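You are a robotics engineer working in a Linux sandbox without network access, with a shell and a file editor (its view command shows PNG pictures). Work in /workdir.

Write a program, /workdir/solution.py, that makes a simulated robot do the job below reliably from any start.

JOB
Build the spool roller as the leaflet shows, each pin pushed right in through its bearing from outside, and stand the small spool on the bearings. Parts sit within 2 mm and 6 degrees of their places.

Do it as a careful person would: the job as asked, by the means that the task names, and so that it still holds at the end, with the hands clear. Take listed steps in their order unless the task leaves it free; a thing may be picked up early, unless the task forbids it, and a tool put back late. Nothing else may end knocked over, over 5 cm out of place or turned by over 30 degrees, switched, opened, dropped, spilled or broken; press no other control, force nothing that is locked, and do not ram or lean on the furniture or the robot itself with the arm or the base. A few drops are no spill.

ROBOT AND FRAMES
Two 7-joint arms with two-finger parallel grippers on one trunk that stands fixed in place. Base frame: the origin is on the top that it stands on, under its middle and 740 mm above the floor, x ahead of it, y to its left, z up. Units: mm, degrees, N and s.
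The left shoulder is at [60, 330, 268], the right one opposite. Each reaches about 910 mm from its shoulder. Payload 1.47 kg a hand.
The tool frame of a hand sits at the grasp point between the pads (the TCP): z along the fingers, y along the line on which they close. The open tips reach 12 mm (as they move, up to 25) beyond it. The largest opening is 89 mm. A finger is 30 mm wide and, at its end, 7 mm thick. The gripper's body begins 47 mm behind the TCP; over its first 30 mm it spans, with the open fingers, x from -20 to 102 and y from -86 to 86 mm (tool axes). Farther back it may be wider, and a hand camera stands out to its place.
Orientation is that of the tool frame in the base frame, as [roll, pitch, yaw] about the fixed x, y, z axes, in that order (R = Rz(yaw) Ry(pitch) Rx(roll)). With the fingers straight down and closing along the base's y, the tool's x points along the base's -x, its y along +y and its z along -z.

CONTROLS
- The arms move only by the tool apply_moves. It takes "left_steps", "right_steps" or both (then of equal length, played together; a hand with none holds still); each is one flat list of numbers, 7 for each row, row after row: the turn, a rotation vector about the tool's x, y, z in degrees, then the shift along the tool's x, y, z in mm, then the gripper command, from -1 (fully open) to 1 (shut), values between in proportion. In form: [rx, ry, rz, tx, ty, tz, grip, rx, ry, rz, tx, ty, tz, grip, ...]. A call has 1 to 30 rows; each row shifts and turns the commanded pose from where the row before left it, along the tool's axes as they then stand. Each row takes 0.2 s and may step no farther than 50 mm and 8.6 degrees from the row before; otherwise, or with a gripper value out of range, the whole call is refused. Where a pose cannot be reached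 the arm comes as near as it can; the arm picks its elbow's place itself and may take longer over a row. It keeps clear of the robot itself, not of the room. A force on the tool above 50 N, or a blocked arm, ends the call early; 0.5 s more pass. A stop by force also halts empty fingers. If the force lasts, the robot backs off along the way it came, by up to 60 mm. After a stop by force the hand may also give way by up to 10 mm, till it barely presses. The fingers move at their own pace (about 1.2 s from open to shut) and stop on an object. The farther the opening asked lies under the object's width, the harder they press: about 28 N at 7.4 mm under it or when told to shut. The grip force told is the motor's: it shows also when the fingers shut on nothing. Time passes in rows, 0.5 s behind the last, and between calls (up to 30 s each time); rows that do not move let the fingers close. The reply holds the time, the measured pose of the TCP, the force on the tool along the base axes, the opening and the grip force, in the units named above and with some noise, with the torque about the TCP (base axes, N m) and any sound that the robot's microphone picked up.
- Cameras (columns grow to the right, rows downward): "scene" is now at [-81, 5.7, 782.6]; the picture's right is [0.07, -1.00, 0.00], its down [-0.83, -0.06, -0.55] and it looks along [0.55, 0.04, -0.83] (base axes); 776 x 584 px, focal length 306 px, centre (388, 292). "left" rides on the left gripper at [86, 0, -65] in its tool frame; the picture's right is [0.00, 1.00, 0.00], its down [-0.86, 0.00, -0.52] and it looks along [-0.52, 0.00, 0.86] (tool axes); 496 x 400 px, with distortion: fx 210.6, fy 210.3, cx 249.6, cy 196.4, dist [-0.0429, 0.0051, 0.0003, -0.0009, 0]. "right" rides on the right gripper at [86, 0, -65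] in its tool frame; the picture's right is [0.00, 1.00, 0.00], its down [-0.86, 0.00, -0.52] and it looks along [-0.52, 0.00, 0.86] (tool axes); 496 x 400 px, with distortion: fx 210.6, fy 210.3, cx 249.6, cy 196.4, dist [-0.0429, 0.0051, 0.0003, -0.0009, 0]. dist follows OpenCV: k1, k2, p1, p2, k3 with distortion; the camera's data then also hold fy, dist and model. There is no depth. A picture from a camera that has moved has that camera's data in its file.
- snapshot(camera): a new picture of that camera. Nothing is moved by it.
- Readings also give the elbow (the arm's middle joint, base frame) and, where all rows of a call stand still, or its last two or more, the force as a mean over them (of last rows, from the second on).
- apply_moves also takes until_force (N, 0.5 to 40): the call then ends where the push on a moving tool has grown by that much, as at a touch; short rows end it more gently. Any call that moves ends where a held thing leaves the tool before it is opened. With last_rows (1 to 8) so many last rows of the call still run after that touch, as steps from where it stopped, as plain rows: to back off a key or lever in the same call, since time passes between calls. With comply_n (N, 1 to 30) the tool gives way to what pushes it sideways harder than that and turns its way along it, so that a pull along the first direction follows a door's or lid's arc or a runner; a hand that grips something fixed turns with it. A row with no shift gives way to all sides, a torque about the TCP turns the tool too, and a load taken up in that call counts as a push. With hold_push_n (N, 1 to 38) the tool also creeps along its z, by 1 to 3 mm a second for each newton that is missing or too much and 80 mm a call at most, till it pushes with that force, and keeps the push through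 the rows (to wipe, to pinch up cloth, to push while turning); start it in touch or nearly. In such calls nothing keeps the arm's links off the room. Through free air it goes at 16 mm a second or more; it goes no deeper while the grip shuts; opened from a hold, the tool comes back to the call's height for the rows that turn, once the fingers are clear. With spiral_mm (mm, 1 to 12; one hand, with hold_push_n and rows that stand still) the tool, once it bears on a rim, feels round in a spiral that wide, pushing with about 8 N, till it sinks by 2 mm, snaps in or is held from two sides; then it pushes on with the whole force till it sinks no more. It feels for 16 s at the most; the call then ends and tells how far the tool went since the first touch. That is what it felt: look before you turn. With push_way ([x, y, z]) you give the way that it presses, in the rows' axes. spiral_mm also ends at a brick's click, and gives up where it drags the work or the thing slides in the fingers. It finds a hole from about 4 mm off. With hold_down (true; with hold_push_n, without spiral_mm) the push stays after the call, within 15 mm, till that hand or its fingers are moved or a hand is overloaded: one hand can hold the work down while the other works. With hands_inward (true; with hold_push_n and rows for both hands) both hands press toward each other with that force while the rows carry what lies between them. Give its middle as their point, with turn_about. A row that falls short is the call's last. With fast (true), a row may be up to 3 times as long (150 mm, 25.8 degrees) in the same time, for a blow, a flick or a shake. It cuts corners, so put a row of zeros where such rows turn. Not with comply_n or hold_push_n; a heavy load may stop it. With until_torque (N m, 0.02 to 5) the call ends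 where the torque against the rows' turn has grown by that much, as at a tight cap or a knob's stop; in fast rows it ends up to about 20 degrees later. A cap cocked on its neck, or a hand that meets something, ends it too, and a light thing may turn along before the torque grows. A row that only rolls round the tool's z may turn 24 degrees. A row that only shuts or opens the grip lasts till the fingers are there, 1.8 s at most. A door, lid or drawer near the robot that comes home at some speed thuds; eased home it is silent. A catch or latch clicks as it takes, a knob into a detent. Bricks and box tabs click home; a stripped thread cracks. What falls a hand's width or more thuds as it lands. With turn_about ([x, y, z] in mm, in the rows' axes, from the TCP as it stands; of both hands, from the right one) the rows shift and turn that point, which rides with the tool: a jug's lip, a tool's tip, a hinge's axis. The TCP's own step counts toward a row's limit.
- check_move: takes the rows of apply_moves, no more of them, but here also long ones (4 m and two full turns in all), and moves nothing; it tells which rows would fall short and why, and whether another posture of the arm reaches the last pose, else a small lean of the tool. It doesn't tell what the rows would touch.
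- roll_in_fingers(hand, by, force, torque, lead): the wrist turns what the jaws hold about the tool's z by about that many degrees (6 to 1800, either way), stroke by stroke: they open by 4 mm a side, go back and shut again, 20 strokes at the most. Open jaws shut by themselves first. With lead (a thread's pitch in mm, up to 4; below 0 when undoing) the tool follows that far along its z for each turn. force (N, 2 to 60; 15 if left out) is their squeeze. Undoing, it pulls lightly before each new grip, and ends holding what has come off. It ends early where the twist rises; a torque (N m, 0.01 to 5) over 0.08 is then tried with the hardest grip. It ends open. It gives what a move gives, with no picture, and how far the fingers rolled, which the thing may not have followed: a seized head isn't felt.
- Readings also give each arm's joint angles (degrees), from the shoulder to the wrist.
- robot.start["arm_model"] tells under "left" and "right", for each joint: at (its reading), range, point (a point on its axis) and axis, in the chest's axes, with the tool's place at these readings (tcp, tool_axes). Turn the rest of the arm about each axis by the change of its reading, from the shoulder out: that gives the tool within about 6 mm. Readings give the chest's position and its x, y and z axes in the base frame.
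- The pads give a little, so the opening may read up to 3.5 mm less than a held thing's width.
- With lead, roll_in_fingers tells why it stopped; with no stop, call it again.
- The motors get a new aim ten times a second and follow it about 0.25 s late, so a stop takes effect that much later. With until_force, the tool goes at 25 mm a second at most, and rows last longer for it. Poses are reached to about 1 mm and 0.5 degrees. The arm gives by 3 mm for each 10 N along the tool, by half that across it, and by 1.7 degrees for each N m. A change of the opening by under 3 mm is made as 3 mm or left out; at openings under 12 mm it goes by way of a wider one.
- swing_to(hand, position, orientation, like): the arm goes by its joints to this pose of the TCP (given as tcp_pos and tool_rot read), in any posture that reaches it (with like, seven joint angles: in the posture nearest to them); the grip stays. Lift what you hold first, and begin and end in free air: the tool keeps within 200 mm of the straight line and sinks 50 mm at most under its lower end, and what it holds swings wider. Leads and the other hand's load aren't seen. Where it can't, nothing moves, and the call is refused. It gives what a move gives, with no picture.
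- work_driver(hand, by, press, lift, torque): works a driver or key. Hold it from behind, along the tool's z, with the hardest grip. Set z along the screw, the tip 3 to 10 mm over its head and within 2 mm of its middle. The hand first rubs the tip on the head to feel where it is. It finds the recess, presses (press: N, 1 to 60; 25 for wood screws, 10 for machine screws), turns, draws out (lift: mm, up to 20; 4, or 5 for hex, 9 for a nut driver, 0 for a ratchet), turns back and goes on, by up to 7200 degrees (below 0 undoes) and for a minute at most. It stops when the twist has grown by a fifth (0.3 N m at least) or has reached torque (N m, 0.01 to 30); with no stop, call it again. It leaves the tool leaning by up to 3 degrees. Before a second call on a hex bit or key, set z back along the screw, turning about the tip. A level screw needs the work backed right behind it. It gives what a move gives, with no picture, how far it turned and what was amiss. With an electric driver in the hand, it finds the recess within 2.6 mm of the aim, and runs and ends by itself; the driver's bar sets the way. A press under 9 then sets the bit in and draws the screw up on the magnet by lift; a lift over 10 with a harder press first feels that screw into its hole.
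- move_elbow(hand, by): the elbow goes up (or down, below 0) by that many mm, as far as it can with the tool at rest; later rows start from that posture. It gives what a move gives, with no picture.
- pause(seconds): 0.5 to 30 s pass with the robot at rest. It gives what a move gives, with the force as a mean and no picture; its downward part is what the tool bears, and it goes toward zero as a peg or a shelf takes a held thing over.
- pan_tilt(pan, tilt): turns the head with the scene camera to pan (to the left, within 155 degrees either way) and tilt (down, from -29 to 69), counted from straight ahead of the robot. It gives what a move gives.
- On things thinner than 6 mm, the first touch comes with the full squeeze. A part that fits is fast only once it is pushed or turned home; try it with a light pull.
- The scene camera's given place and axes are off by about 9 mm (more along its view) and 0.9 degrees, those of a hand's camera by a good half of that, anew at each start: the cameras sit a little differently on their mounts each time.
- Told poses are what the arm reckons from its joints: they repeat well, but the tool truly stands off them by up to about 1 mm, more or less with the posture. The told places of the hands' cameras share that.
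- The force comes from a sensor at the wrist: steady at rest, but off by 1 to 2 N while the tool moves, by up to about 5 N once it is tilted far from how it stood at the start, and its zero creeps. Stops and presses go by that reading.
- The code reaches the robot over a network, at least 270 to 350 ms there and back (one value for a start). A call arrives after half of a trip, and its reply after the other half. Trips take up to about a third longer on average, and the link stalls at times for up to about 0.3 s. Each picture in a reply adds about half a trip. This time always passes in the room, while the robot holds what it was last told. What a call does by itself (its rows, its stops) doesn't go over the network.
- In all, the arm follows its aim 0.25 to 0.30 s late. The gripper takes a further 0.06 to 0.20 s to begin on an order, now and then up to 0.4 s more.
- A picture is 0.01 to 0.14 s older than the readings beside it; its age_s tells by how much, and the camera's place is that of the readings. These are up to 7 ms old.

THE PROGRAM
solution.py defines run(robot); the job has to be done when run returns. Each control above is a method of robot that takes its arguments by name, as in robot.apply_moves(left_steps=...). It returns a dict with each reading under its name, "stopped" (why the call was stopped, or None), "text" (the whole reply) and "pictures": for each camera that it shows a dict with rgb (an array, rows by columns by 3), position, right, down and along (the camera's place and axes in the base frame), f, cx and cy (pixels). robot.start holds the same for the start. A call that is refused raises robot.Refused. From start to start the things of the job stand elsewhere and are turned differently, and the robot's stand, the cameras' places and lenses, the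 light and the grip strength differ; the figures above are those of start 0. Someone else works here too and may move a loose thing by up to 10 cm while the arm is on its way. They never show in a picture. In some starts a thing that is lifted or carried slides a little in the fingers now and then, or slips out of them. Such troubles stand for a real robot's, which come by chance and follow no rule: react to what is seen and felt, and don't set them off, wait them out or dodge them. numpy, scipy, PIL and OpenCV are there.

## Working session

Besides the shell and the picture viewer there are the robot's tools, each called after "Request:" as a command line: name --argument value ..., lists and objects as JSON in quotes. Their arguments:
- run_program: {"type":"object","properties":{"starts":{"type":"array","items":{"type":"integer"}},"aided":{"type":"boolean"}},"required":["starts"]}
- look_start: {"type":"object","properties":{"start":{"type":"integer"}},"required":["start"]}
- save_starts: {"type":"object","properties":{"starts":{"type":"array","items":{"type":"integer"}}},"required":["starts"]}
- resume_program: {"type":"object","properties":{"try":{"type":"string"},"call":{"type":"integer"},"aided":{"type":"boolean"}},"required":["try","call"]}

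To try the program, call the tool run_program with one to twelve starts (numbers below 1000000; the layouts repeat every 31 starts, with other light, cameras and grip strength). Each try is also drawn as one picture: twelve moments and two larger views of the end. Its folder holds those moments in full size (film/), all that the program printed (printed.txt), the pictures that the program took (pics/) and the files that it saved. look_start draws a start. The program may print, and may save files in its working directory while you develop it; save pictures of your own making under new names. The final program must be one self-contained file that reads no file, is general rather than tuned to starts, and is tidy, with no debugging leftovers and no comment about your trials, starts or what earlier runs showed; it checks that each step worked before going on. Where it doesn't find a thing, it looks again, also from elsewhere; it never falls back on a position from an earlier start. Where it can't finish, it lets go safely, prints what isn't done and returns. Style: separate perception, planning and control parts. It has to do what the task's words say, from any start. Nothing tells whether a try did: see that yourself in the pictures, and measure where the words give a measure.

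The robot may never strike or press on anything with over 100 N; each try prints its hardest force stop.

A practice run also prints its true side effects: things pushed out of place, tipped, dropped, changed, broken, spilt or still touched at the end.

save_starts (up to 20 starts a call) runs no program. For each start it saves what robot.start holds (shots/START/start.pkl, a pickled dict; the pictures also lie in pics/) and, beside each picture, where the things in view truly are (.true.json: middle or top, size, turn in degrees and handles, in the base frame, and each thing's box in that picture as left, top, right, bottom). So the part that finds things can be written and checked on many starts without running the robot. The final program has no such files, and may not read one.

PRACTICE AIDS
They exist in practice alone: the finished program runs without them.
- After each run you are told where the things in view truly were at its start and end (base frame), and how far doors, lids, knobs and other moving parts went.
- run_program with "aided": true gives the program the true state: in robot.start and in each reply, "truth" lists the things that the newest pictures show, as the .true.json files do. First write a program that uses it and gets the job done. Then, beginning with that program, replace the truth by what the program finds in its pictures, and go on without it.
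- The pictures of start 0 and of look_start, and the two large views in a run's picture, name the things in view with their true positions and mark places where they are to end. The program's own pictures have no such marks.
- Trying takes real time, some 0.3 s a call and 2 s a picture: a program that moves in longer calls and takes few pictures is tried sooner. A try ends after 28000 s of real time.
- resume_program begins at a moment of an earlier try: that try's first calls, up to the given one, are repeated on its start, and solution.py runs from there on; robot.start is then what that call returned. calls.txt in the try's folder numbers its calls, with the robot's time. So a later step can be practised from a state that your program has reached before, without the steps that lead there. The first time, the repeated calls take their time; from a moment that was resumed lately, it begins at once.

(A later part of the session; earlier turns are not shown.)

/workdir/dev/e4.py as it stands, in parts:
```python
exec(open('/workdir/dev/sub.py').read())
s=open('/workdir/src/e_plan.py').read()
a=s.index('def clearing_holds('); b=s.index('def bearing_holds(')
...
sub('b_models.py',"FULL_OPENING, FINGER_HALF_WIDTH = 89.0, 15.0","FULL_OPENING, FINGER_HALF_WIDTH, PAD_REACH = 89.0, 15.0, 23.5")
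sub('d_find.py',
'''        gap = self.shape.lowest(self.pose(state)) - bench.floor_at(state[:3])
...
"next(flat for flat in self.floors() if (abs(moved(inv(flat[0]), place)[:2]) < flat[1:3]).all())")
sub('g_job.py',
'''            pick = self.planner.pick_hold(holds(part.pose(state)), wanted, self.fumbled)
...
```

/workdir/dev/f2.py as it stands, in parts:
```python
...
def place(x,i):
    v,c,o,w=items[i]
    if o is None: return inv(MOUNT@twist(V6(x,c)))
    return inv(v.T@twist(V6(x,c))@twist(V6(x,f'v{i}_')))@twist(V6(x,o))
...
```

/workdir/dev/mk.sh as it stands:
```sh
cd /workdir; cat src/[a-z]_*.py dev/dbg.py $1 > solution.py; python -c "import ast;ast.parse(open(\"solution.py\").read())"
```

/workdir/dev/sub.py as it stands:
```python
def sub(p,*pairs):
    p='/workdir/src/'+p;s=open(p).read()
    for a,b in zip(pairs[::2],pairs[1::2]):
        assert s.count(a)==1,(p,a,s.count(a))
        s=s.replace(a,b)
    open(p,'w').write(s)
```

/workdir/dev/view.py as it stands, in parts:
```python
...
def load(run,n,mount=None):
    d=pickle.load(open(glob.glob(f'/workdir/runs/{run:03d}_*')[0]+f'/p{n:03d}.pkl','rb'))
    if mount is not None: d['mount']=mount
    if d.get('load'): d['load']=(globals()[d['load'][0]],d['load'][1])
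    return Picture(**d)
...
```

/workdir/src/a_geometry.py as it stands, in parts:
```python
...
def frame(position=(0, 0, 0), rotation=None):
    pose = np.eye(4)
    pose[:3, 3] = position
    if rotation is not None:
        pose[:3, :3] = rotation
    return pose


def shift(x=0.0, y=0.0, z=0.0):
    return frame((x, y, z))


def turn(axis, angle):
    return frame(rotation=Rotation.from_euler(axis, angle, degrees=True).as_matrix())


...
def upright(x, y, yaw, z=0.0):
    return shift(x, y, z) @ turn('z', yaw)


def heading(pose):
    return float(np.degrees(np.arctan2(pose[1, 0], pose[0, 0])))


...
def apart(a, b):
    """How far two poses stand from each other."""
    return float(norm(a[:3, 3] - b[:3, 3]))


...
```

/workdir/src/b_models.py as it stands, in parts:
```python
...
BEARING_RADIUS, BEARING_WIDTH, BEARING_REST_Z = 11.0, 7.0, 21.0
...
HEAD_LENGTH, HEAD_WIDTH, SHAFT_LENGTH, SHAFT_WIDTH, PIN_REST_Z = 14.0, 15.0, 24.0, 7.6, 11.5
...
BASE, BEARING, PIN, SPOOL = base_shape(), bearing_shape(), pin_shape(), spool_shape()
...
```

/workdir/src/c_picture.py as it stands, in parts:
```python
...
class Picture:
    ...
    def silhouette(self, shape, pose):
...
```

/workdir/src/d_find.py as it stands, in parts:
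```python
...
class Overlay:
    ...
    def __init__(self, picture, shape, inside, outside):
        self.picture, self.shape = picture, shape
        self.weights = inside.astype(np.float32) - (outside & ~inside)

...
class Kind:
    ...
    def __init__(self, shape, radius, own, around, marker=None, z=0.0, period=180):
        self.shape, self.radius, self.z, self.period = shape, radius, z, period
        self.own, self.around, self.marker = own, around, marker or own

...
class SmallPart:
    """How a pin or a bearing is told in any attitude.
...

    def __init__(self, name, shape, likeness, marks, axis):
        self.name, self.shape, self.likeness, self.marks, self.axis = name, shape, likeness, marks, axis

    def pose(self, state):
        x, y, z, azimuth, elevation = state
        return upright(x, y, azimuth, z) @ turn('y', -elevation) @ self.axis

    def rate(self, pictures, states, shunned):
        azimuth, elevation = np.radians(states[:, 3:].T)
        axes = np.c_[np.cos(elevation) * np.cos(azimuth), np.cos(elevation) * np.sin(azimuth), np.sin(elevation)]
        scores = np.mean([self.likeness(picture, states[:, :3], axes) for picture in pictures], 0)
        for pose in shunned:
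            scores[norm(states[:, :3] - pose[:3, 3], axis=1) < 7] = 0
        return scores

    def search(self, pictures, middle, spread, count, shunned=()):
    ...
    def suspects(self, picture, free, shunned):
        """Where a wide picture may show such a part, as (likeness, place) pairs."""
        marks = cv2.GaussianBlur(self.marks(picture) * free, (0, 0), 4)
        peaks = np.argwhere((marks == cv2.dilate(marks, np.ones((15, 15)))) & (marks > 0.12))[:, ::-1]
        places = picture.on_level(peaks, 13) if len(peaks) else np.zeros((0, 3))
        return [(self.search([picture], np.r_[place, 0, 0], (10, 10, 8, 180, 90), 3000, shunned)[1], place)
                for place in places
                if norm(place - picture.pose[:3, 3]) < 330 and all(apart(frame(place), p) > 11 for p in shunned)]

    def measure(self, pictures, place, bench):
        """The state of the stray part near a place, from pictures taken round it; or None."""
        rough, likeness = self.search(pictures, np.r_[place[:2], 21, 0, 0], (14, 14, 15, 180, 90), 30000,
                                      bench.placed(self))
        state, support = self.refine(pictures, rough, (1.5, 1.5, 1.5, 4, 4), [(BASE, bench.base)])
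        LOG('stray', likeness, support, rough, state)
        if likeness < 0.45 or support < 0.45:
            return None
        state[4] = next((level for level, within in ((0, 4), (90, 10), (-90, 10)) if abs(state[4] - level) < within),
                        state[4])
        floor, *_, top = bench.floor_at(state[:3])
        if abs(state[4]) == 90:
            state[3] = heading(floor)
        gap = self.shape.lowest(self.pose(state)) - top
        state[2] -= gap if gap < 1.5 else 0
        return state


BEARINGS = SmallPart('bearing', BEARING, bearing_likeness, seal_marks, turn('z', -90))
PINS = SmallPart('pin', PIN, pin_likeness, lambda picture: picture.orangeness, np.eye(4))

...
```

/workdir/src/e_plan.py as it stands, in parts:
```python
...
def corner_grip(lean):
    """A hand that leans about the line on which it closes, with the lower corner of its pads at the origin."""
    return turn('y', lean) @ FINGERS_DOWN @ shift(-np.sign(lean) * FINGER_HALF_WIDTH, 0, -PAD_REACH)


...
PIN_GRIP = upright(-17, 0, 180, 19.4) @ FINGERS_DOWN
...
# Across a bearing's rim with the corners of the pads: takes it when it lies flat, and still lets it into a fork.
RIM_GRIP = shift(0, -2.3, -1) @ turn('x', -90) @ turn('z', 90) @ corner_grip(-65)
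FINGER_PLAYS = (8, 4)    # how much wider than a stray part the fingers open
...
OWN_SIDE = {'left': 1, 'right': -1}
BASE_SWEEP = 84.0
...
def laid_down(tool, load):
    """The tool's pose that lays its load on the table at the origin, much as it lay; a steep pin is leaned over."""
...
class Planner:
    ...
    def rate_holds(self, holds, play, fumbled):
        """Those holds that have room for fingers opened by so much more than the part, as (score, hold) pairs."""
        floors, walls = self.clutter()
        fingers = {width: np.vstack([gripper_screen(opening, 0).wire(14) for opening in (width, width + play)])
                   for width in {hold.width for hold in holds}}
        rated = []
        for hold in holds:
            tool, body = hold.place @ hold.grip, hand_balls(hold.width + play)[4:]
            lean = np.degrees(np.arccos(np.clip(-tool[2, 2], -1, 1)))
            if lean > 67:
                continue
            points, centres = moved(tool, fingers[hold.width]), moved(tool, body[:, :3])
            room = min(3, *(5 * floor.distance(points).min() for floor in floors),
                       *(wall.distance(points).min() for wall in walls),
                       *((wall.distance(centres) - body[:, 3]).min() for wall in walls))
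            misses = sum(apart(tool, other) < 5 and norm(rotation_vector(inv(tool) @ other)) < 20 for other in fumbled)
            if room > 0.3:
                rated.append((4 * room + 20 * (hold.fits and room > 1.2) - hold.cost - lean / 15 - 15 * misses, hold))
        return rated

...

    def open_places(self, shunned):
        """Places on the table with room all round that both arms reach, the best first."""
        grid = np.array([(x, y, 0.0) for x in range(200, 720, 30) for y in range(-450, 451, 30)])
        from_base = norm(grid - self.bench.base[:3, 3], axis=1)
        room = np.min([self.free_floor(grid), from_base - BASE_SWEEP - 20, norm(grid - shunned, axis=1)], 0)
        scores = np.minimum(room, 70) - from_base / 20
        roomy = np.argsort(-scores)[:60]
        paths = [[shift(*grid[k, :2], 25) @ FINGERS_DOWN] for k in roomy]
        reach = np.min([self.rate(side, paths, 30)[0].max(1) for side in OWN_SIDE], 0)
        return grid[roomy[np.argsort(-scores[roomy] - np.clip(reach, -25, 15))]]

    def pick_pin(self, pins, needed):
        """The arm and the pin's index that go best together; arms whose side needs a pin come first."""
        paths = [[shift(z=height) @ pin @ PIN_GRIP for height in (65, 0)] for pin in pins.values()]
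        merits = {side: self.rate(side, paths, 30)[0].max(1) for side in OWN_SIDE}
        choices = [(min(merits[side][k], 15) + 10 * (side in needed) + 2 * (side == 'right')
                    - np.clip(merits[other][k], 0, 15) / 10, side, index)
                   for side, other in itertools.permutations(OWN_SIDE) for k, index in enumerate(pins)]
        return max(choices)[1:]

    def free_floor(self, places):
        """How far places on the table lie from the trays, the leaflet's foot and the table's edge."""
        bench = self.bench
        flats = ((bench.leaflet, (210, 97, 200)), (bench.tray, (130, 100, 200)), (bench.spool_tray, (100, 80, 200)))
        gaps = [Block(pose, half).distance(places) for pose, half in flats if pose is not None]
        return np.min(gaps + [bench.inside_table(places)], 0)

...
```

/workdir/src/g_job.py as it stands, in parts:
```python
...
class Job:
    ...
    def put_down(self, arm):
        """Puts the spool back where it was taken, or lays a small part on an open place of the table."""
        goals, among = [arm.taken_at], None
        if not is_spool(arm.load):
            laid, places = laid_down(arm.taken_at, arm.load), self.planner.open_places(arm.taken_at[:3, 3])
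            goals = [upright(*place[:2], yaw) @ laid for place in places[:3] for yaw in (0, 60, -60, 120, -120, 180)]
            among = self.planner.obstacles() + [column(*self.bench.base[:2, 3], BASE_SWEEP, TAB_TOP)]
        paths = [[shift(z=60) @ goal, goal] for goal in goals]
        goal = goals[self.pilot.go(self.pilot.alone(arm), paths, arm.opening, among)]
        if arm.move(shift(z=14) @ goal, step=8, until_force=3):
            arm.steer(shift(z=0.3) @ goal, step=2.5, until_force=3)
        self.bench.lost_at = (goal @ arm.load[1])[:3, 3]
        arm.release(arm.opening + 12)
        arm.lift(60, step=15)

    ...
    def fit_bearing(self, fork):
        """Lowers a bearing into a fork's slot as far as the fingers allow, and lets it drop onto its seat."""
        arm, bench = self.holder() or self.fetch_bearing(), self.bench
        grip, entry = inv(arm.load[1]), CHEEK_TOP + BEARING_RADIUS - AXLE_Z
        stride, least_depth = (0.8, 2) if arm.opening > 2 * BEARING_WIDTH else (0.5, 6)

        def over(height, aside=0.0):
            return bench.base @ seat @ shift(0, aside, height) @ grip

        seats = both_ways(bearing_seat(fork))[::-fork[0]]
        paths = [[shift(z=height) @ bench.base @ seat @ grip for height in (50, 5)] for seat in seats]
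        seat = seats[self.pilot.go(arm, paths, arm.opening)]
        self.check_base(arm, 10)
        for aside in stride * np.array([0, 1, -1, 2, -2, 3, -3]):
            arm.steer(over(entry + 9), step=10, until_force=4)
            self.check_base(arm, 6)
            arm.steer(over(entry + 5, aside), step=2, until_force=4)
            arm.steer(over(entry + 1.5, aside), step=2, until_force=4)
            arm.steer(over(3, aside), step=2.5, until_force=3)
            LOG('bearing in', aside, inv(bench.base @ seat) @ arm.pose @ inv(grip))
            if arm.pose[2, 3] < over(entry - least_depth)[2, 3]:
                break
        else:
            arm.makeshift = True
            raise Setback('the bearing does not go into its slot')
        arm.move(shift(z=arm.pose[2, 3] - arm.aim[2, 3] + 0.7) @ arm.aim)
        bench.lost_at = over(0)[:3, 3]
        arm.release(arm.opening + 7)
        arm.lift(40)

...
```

View /workdir/runs/035_start23/film.png

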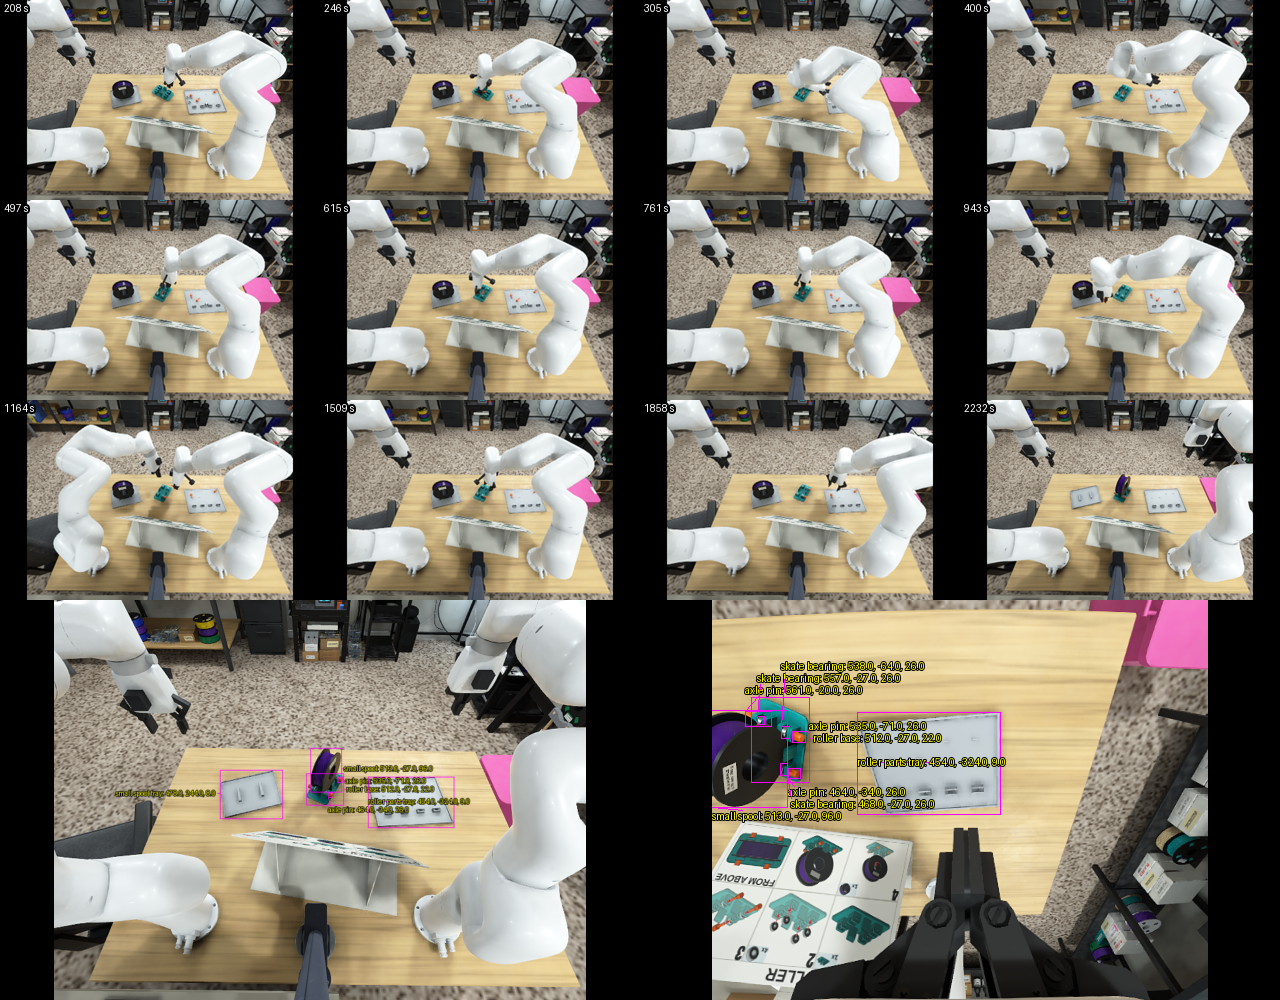

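```bash
cd /workdir && cat > dev/e5.py <<'E'
exec(open('/workdir/dev/sub.py').read())
sub('d_find.py',
'''    def __init__(self, name, shape, likeness, marks, axis):
        self.name, self.shape, self.likeness, self.marks, self.axis = name, shape, likeness, marks, axis
''','''    def __init__(self, name, shape, axis, marks, likeness, least_likeness):
        self.name, self.shape, self.axis = name, shape, axis
        self.marks, self.likeness, self.least_likeness = marks, likeness, least_likeness
''',
'''        marks = cv2.GaussianBlur(self.marks(picture) * free, (0, 0), 4)
''','''        for pose in shunned:
            free = free & ~cv2.dilate(picture.silhouette(self.shape, pose).view(np.uint8), np.ones((7, 7))).view(bool)
        marks = cv2.GaussianBlur(self.marks(picture) * free, (0, 0), 4)
''',
'''                for place in places
                if norm(place - picture.pose[:3, 3]) < 330 and all(apart(frame(place), p) > 11 for p in shunned)]
''','''                for place in places if norm(place - picture.pose[:3, 3]) < 330]
''',
"if likeness < 0.45 or support < 0.45:","if likeness < self.least_likeness or support < 0.45:",
"SmallPart('bearing', BEARING, bearing_likeness, seal_marks, turn('z', -90))","SmallPart('bearing', BEARING, turn('z', -90), seal_marks, bearing_likeness, 0.4)",
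"SmallPart('pin', PIN, pin_likeness, lambda picture: picture.orangeness, np.eye(4))","SmallPart('pin', PIN, np.eye(4), lambda picture: picture.orangeness, pin_likeness, 0.65)")
s=open('/workdir/src/e_plan.py').read()
a=s.index('    def open_places('); b=s.index('    def pick_pin(')
s=s[:a]+'''    def places_to_lay(self, tool, load):
        """Tool poses that lay a part taken at this pose where it has room and can be taken anew, the best first."""
        grid = np.array([(x, y, 0.0) for x in range(200, 720, 30) for y in range(-450, 451, 30)])
        from_base, from_old = norm(grid - self.bench.base[:3, 3], axis=1), norm(grid - tool[:3, 3], axis=1)
        scores = np.minimum(np.min([self.free_floor(grid), from_base - BASE_SWEEP - 20, from_old], 0), 70)
        scores -= from_base / 20
        spots = list(itertools.product(np.argsort(-scores)[:30], range(0, 360, 45)))
        places, laid = [upright(*grid[k, :2], yaw) for k, yaw in spots], laid_down(tool, load)
        if load[0] is PIN:
            anew, arms = upright(0, 0, heading(laid @ load[1]), HEAD_WIDTH / 2) @ PIN_GRIP, np.min
        else:
            anew, arms = shift(z=BEARING_WIDTH / 2) @ turn('x', 90) @ RIM_GRIP, np.max
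        reach = arms([self.rate(side, [[place @ anew] for place in places], 30)[0].max(1) for side in OWN_SIDE], 0)
        order = np.argsort(-scores[[k for k, _ in spots]] - np.clip(reach, -40, 15))
        return [places[k] @ laid for k in order[:15]]

'''+s[b:]
open('/workdir/src/e_plan.py','w').write(s)
sub('e_plan.py','corner_grip(-65)','corner_grip(-68)','if lean > 67:','if lean > 70:')
sub('g_job.py',
'''            laid, places = laid_down(arm.taken_at, arm.load), self.planner.open_places(arm.taken_at[:3, 3])
            goals = [upright(*place[:2], yaw) @ laid for place in places[:3] for yaw in (0, 60, -60, 120, -120, 180)]
''','''            goals = self.planner.places_to_lay(arm.taken_at, arm.load)
''',"(0.8, 2) if","(0.8, 1.5) if")
E
python dev/e5.py; sh dev/mk.sh
cat > dev/sl.sh <<'E'
grep -v "route\|KIND\|pocket\|racked\|teal in\|press \|standout\|suspects\|^ \[\|^== inspect\|^== recover\|^== fetch\|^== find\|mount\|closer\|leaflet\| base 0\| tray 0\|\] spool 0... \[\|held pin 0.\(0\|1\|2\). \[[ -]*0. *0. *-\?[01]" runs/$1/log.txt | sed 's/  */ /g; s/stray \([0-9.]* [0-9.]*\).*/stray \1/' | cut -c1-150
E
```

```text
(no output)
```

Request:
resume_program --try "033_start29" --call 117 --aided true

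```text
start 29: the program ran to its end; ended at 912 s after 424 calls; force stops 0; side effects: none; picture: runs/036_start29/film.png
truly, at the start (base frame, mm): roller base middle [410.0, 66.0, 22.0], turned 31.0 degrees; skate bearing middle [155.0, -138.0, 21.0], turned 38.0 degrees; axle pin middle [213.0, -213.0, 11.0], turned 38.0 degrees; skate bearing middle [199.0, -104.0, 21.0], turned 38.0 degrees; axle pin middle [257.0, -178.0, 11.0], turned 38.0 degrees; skate bearing middle [243.0, -69.0, 21.0], turned 38.0 degrees; axle pin middle [295.0, -136.0, 11.0], turned 38.0 degrees; skate bearing middle [287.0, -34.0, 21.0], turned 38.0 degrees; axle pin middle [339.0, -101.0, 11.0], turned 38.0 degrees; small spool middle [617.0, 227.0, 76.0], turned 18.0 degrees; leaflet middle [237.0, 235.0, 133.0], turned 59.0 degrees; roller parts tray middle [252.0, -126.0, 9.0], turned 38.0 degrees; small spool tray middle [617.0, 227.0, 8.0], turned 18.0 degrees
truly, at the end (base frame, mm): roller base middle [439.0, 40.0, 22.0], turned 1.0 degrees; skate bearing middle [399.0, 60.0, 25.0], turned -179.0 degrees; axle pin middle [213.0, -213.0, 11.0], turned 38.0 degrees; skate bearing middle [323.0, 12.0, 4.0], turned 27.0 degrees; axle pin middle [231.0, -87.0, 10.0], turned 39.0 degrees; skate bearing middle [442.0, 215.0, 4.0], turned -99.0 degrees; axle pin middle [343.0, 15.0, 7.0], turned -144.0 degrees; skate bearing middle [400.0, 18.0, 25.0], turned 1.0 degrees; axle pin middle [544.0, -12.0, 7.0], turned -137.0 degrees; small spool middle [617.0, 227.0, 76.0], turned 18.0 degrees; leaflet middle [237.0, 235.0, 133.0], turned 59.0 degrees; small spool tray middle [617.0, 227.0, 8.0], turned 18.0 degrees
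[call 58] Setback: the fingers met something on their way to the bearing.
[call 204] Setback: the base is not where it was.
[call 215] Setback: the base is not where it was.
[call 226] Setback: the base is not where it was.
[call 237] Setback: the base is not where it was.
[call 248] Setback: the base is not where it was.
[call 259] Setback: the base is not where it was.
[call 270] Setback: the base is not where it was.
[call 281] Setback: the base is not where it was.
[call 292] Setback: the base is not where it was.
[call 303] Setback: the base is not where it was.
[call 314] Setback: the base is not where it was.
[call 325] Setback: the base is not where it was.
[call 336] Setback: the base is not where it was.
[call 347] Setback: the base is not where it was.
[call 358] Setback: the base is not where it was.
[call 369] Setback: the base is not where it was.
[call 380] Setback: the base is not where it was.
[call 391] Setback: the base is not where it was.
[call 402] Setback: the base is not where it was.
[call 413] Setback: the base is not where it was.
[call 413] Not done: too much went wrong. 2 bearings, 4 pins and the spool are not in place.
```

```bash
cd /workdir && sh dev/sl.sh 036_start29 | head -60; grep -n -B12 "Setback: the base is not" runs/036_start29/log.txt | head -44 | cut -c1-170
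```

```text
 [p3] work pose -19.65 29.69 [439.58 40.92 0. 0. 0. 0. ]
== move_base [[-31.109700428567223]] t 219.1 call 10
 [p4] grasp [-0.05 -0.33 -0.31 -0.03 0.51 -0.06] 61.90 [-0.4 -0.4 3.3]
== fit_bearing [(-1, -1)] t 250.0 call 29
 [p10] stray 0.98 0.65
 measured [323.6 11.2 3.5 0. -90. ] truth [([323.0, 11.0, 4.0], 27.0, 0), ([334.0, -10.0, 9.0], -57.0, 35)]
 [p10] holds 112 50.00 right [ -8.49 -21.2 8.49 -84.92 35.18 35.18] 22.00 False 2.00 30.00
Setback: the fingers met something on their way to the bearing.
== fit_bearing [(-1, -1)] t 315.8 call 63
 [p17] stray 0.88 0.70
 measured [332.8 -9.8 9.5 38.8 52.4] truth [([323.0, 11.0, 4.0], 27.0, 0), ([333.0, -10.0, 9.0], -60.0, 36)]
 [p17] holds 202 66.97 right [ -0. 20.41 15.17 115.23 115.23 -22.4 ] 22.00 True 3 30.00
 [p18] grasp [ 1.4 0.42 -1.72 -0.06 -0.04 -0.06] 22.10 [ 0.5 0.6 -0.3]
 [p20] bearing in 0.00 [ 0.28 -0.28 20.56 -0.44 0.19 0.01]
 [p21] bearing in 0.80 [ 0.46 0.56 15.18 0.04 0.24 0.38]
== fit_bearing [(-1, 1)] t 403.5 call 119
 [p27] stray 0.99 0.71
 measured [431.7 -65.3 3.5 0. 90. ] truth [([432.0, -65.0, 4.0], -175.0, 0)]
 [p27] holds 1268 64.47 right [ -0. 20.41 15.17 115.23 115.23 -22.4 ] 22.00 True 3 30.00
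 [p28] grasp [-0.38 -0.45 -0.37 -0.06 0.3 -0.3 ] 22.10 [ 0.5 1.3 -0.8]
 [p30] bearing in 0.00 [-0.01 0.98 16.09 0.05 0.1 0.06]
== fit_bearing [(1, -1)] t 488.6 call 167
 [p36] stray 0.99 0.71
 measured [348.4 99.6 3.5 0. -90. ] truth [([348.0, 99.0, 4.0], -102.0, 0)]
 [p36] holds 912 60.37 left [ -0. 20.41 15.17 115.23 115.23 -22.4 ] 22.00 True 3 30.00
 [p37] grasp [ 0.3 -0.74 0.23 0.11 -0.1 -0.45] 22.10 [-0.7 -1.8 1.2]
Setback: the base is not where it was.
== fit_bearing [(1, -1)] t 565.1 call 210
Setback: the base is not where it was.
== fit_bearing [(1, -1)] t 582.3 call 221
Setback: the base is not where it was.
== fit_bearing [(1, -1)] t 599.6 call 232
Setback: the base is not where it was.
== fit_bearing [(1, -1)] t 616.8 call 243
Setback: the base is not where it was.
== fit_bearing [(1, -1)] t 634.2 call 254
Setback: the base is not where it was.
== fit_bearing [(1, -1)] t 651.6 call 265
Setback: the base is not where it was.
== fit_bearing [(1, -1)] t 668.8 call 276
Setback: the base is not where it was.
== fit_bearing [(1, -1)] t 686.1 call 287
Setback: the base is not where it was.
== fit_bearing [(1, -1)] t 703.5 call 298
Setback: the base is not where it was.
== fit_bearing [(1, -1)] t 720.7 call 309
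Setback: the base is not where it was.
== fit_bearing [(1, -1)] t 738.1 call 320
Setback: the base is not where it was.
== fit_bearing [(1, -1)] t 755.7 call 331
Setback: the base is not where it was.
== fit_bearing [(1, -1)] t 773.0 call 342
Setback: the base is not where it was.
== fit_bearing [(1, -1)] t 790.3 call 353
Setback: the base is not where it was.
== fit_bearing [(1, -1)] t 807.8 call 364
Setback: the base is not where it was.
== fit_bearing [(1, -1)] t 825.4 call 375
Setback: the base is not where it was.
== fit_bearing [(1, -1)] t 842.6 call 386
179-   [p34] route right [346.96 118.24  85.   121.61 132.71   0.  ] [ 57.41  22.2   -0.06 112.88   0.03  44.92 -37.67] [40 40]
180-   [p35] route right [ 346.96   78.39   85.    121.61 -132.71   -0.  ] [ 54.94  16.87  -0.04 120.9    0.02  42.23 149.88] [40 40]
181-   [p36] stray 0.99 0.71 [348.5   99.46   3.84  34.96 -89.06] [348.43  99.61   3.94  34.58 -88.39]
182-      measured [348.4  99.6   3.5   0.  -90. ] truth [([348.0, 99.0, 4.0], -102.0, 0)]
183-   [p36] holds 912 60.37 left [ -0.    20.41  15.17 115.23 115.23 -22.4 ] 22.00 True 3 30.00
184-   [p36] route right [ 440. -380.  340.  180.    0.    0.] [ -7.57 -18.48   0.02 117.28   0.01  81.19  -7.56] [40  0]
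185-   [p36] route left [ 356.02  112.75   73.91   57.83 -100.17   39.01] [  28.73   26.39  -25.32  131.76   64.39   88.07 -162.48] [ 0 40]
186-   [p36] mount 0.38 [ 7.99  2.61 -7.61 -0.37  0.04  0.69]
187-   [p37] closer 0.27 [ 0.06 -0.27  0.    0.    0.  ]
188-   [p37] grasp [ 0.3  -0.74  0.23  0.11 -0.1  -0.45] 22.10 [-0.7 -1.8  1.2]
189-   [p37] route left [ 479.48   -1.27   90.38 -115.87  114.53   22.47] [ 35.42  33.69  11.39  93.3  -22.55  71.61 -32.89] [90 90]
190-   [p38] BASE_KIND 0.91 0.87 [446.8   33.26   6.32  -0.02   0.11   0.25]
191:Setback: the base is not where it was.
192-== recover [] t 554.9 call 204
193-== inspect [] t 558.6 call 205
194-   [p38] route left [416.8   33.13 115.   180.     0.39   0.  ] [ 39.72   7.96   0.07 127.41  -0.01  44.64  40.05] [40 40]
195-   [p39] BASE_KIND 0.88 0.98 [444.94  46.85   8.74   0.1   -0.27   0.31]
196-   [p39] teal in slot (-1, -1) 0.00 1.00
197-   [p39] teal in slot (-1, 1) 0.00 1.00
198-   [p39] teal in slot (1, -1) 1.00 1.00
199-   [p39] teal in slot (1, 1) 1.00 1.00
200-== fit_bearing [(1, -1)] t 565.1 call 210
201-   [p39] route left [ 484.98    5.41   99.73 -115.45  114.72   22.27] [ 34.33  32.69  11.82  93.39 -22.96  72.25 -33.92] [40 40]
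202-   [p40] BASE_KIND 0.92 0.89 [446.71  32.92   6.22  -0.12   0.11   0.26]
203:Setback: the base is not where it was.
204-== recover [] t 572.4 call 215
205-== inspect [] t 576.0 call 216
206-   [p40] route left [416.71  32.78 115.   180.     0.41   0.  ] [ 39.76   7.98   0.07 127.38  -0.01  44.65  40.1 ] [40 40]
207-   [p41] BASE_KIND 0.86 0.98 [444.98  46.9    8.83   0.15  -0.24   0.34]
208-   [p41] teal in slot (-1, -1) 0.00 1.00
209-   [p41] teal in slot (-1, 1) 0.00 1.00
210-   [p41] teal in slot (1, -1) 1.00 1.00
211-   [p41] teal in slot (1, 1) 1.00 1.00
212-== fit_bearing [(1, -1)] t 582.3 call 221
213-   [p41] route left [ 485.05    5.45   99.77 -115.46  114.68   22.35] [ 34.32  32.74  11.84  93.3  -22.98  72.35 -33.9 ] [40 40]
214-   [p42] BASE_KIND 0.92 0.89 [446.75  33.24   6.27  -0.15   0.13   0.28]
215:Setback: the base is not where it was.
216-== recover [] t 589.6 call 226
217-== inspect [] t 593.2 call 227
218-   [p42] route left [416.75  33.1  115.   180.     0.45   0.  ] [ 39.73   7.95   0.07 127.41  -0.01  44.64  40.09] [40 40]
219-   [p43] BASE_KIND 0.87 0.98 [445.03  46.71   8.84   0.13  -0.29   0.28]
220-   [p43] teal in slot (-1, -1) 0.01 1.00
221-   [p43] teal in slot (-1, 1) 0.02 1.00
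222-   [p43] teal in slot (1, -1) 1.00 1.00
```

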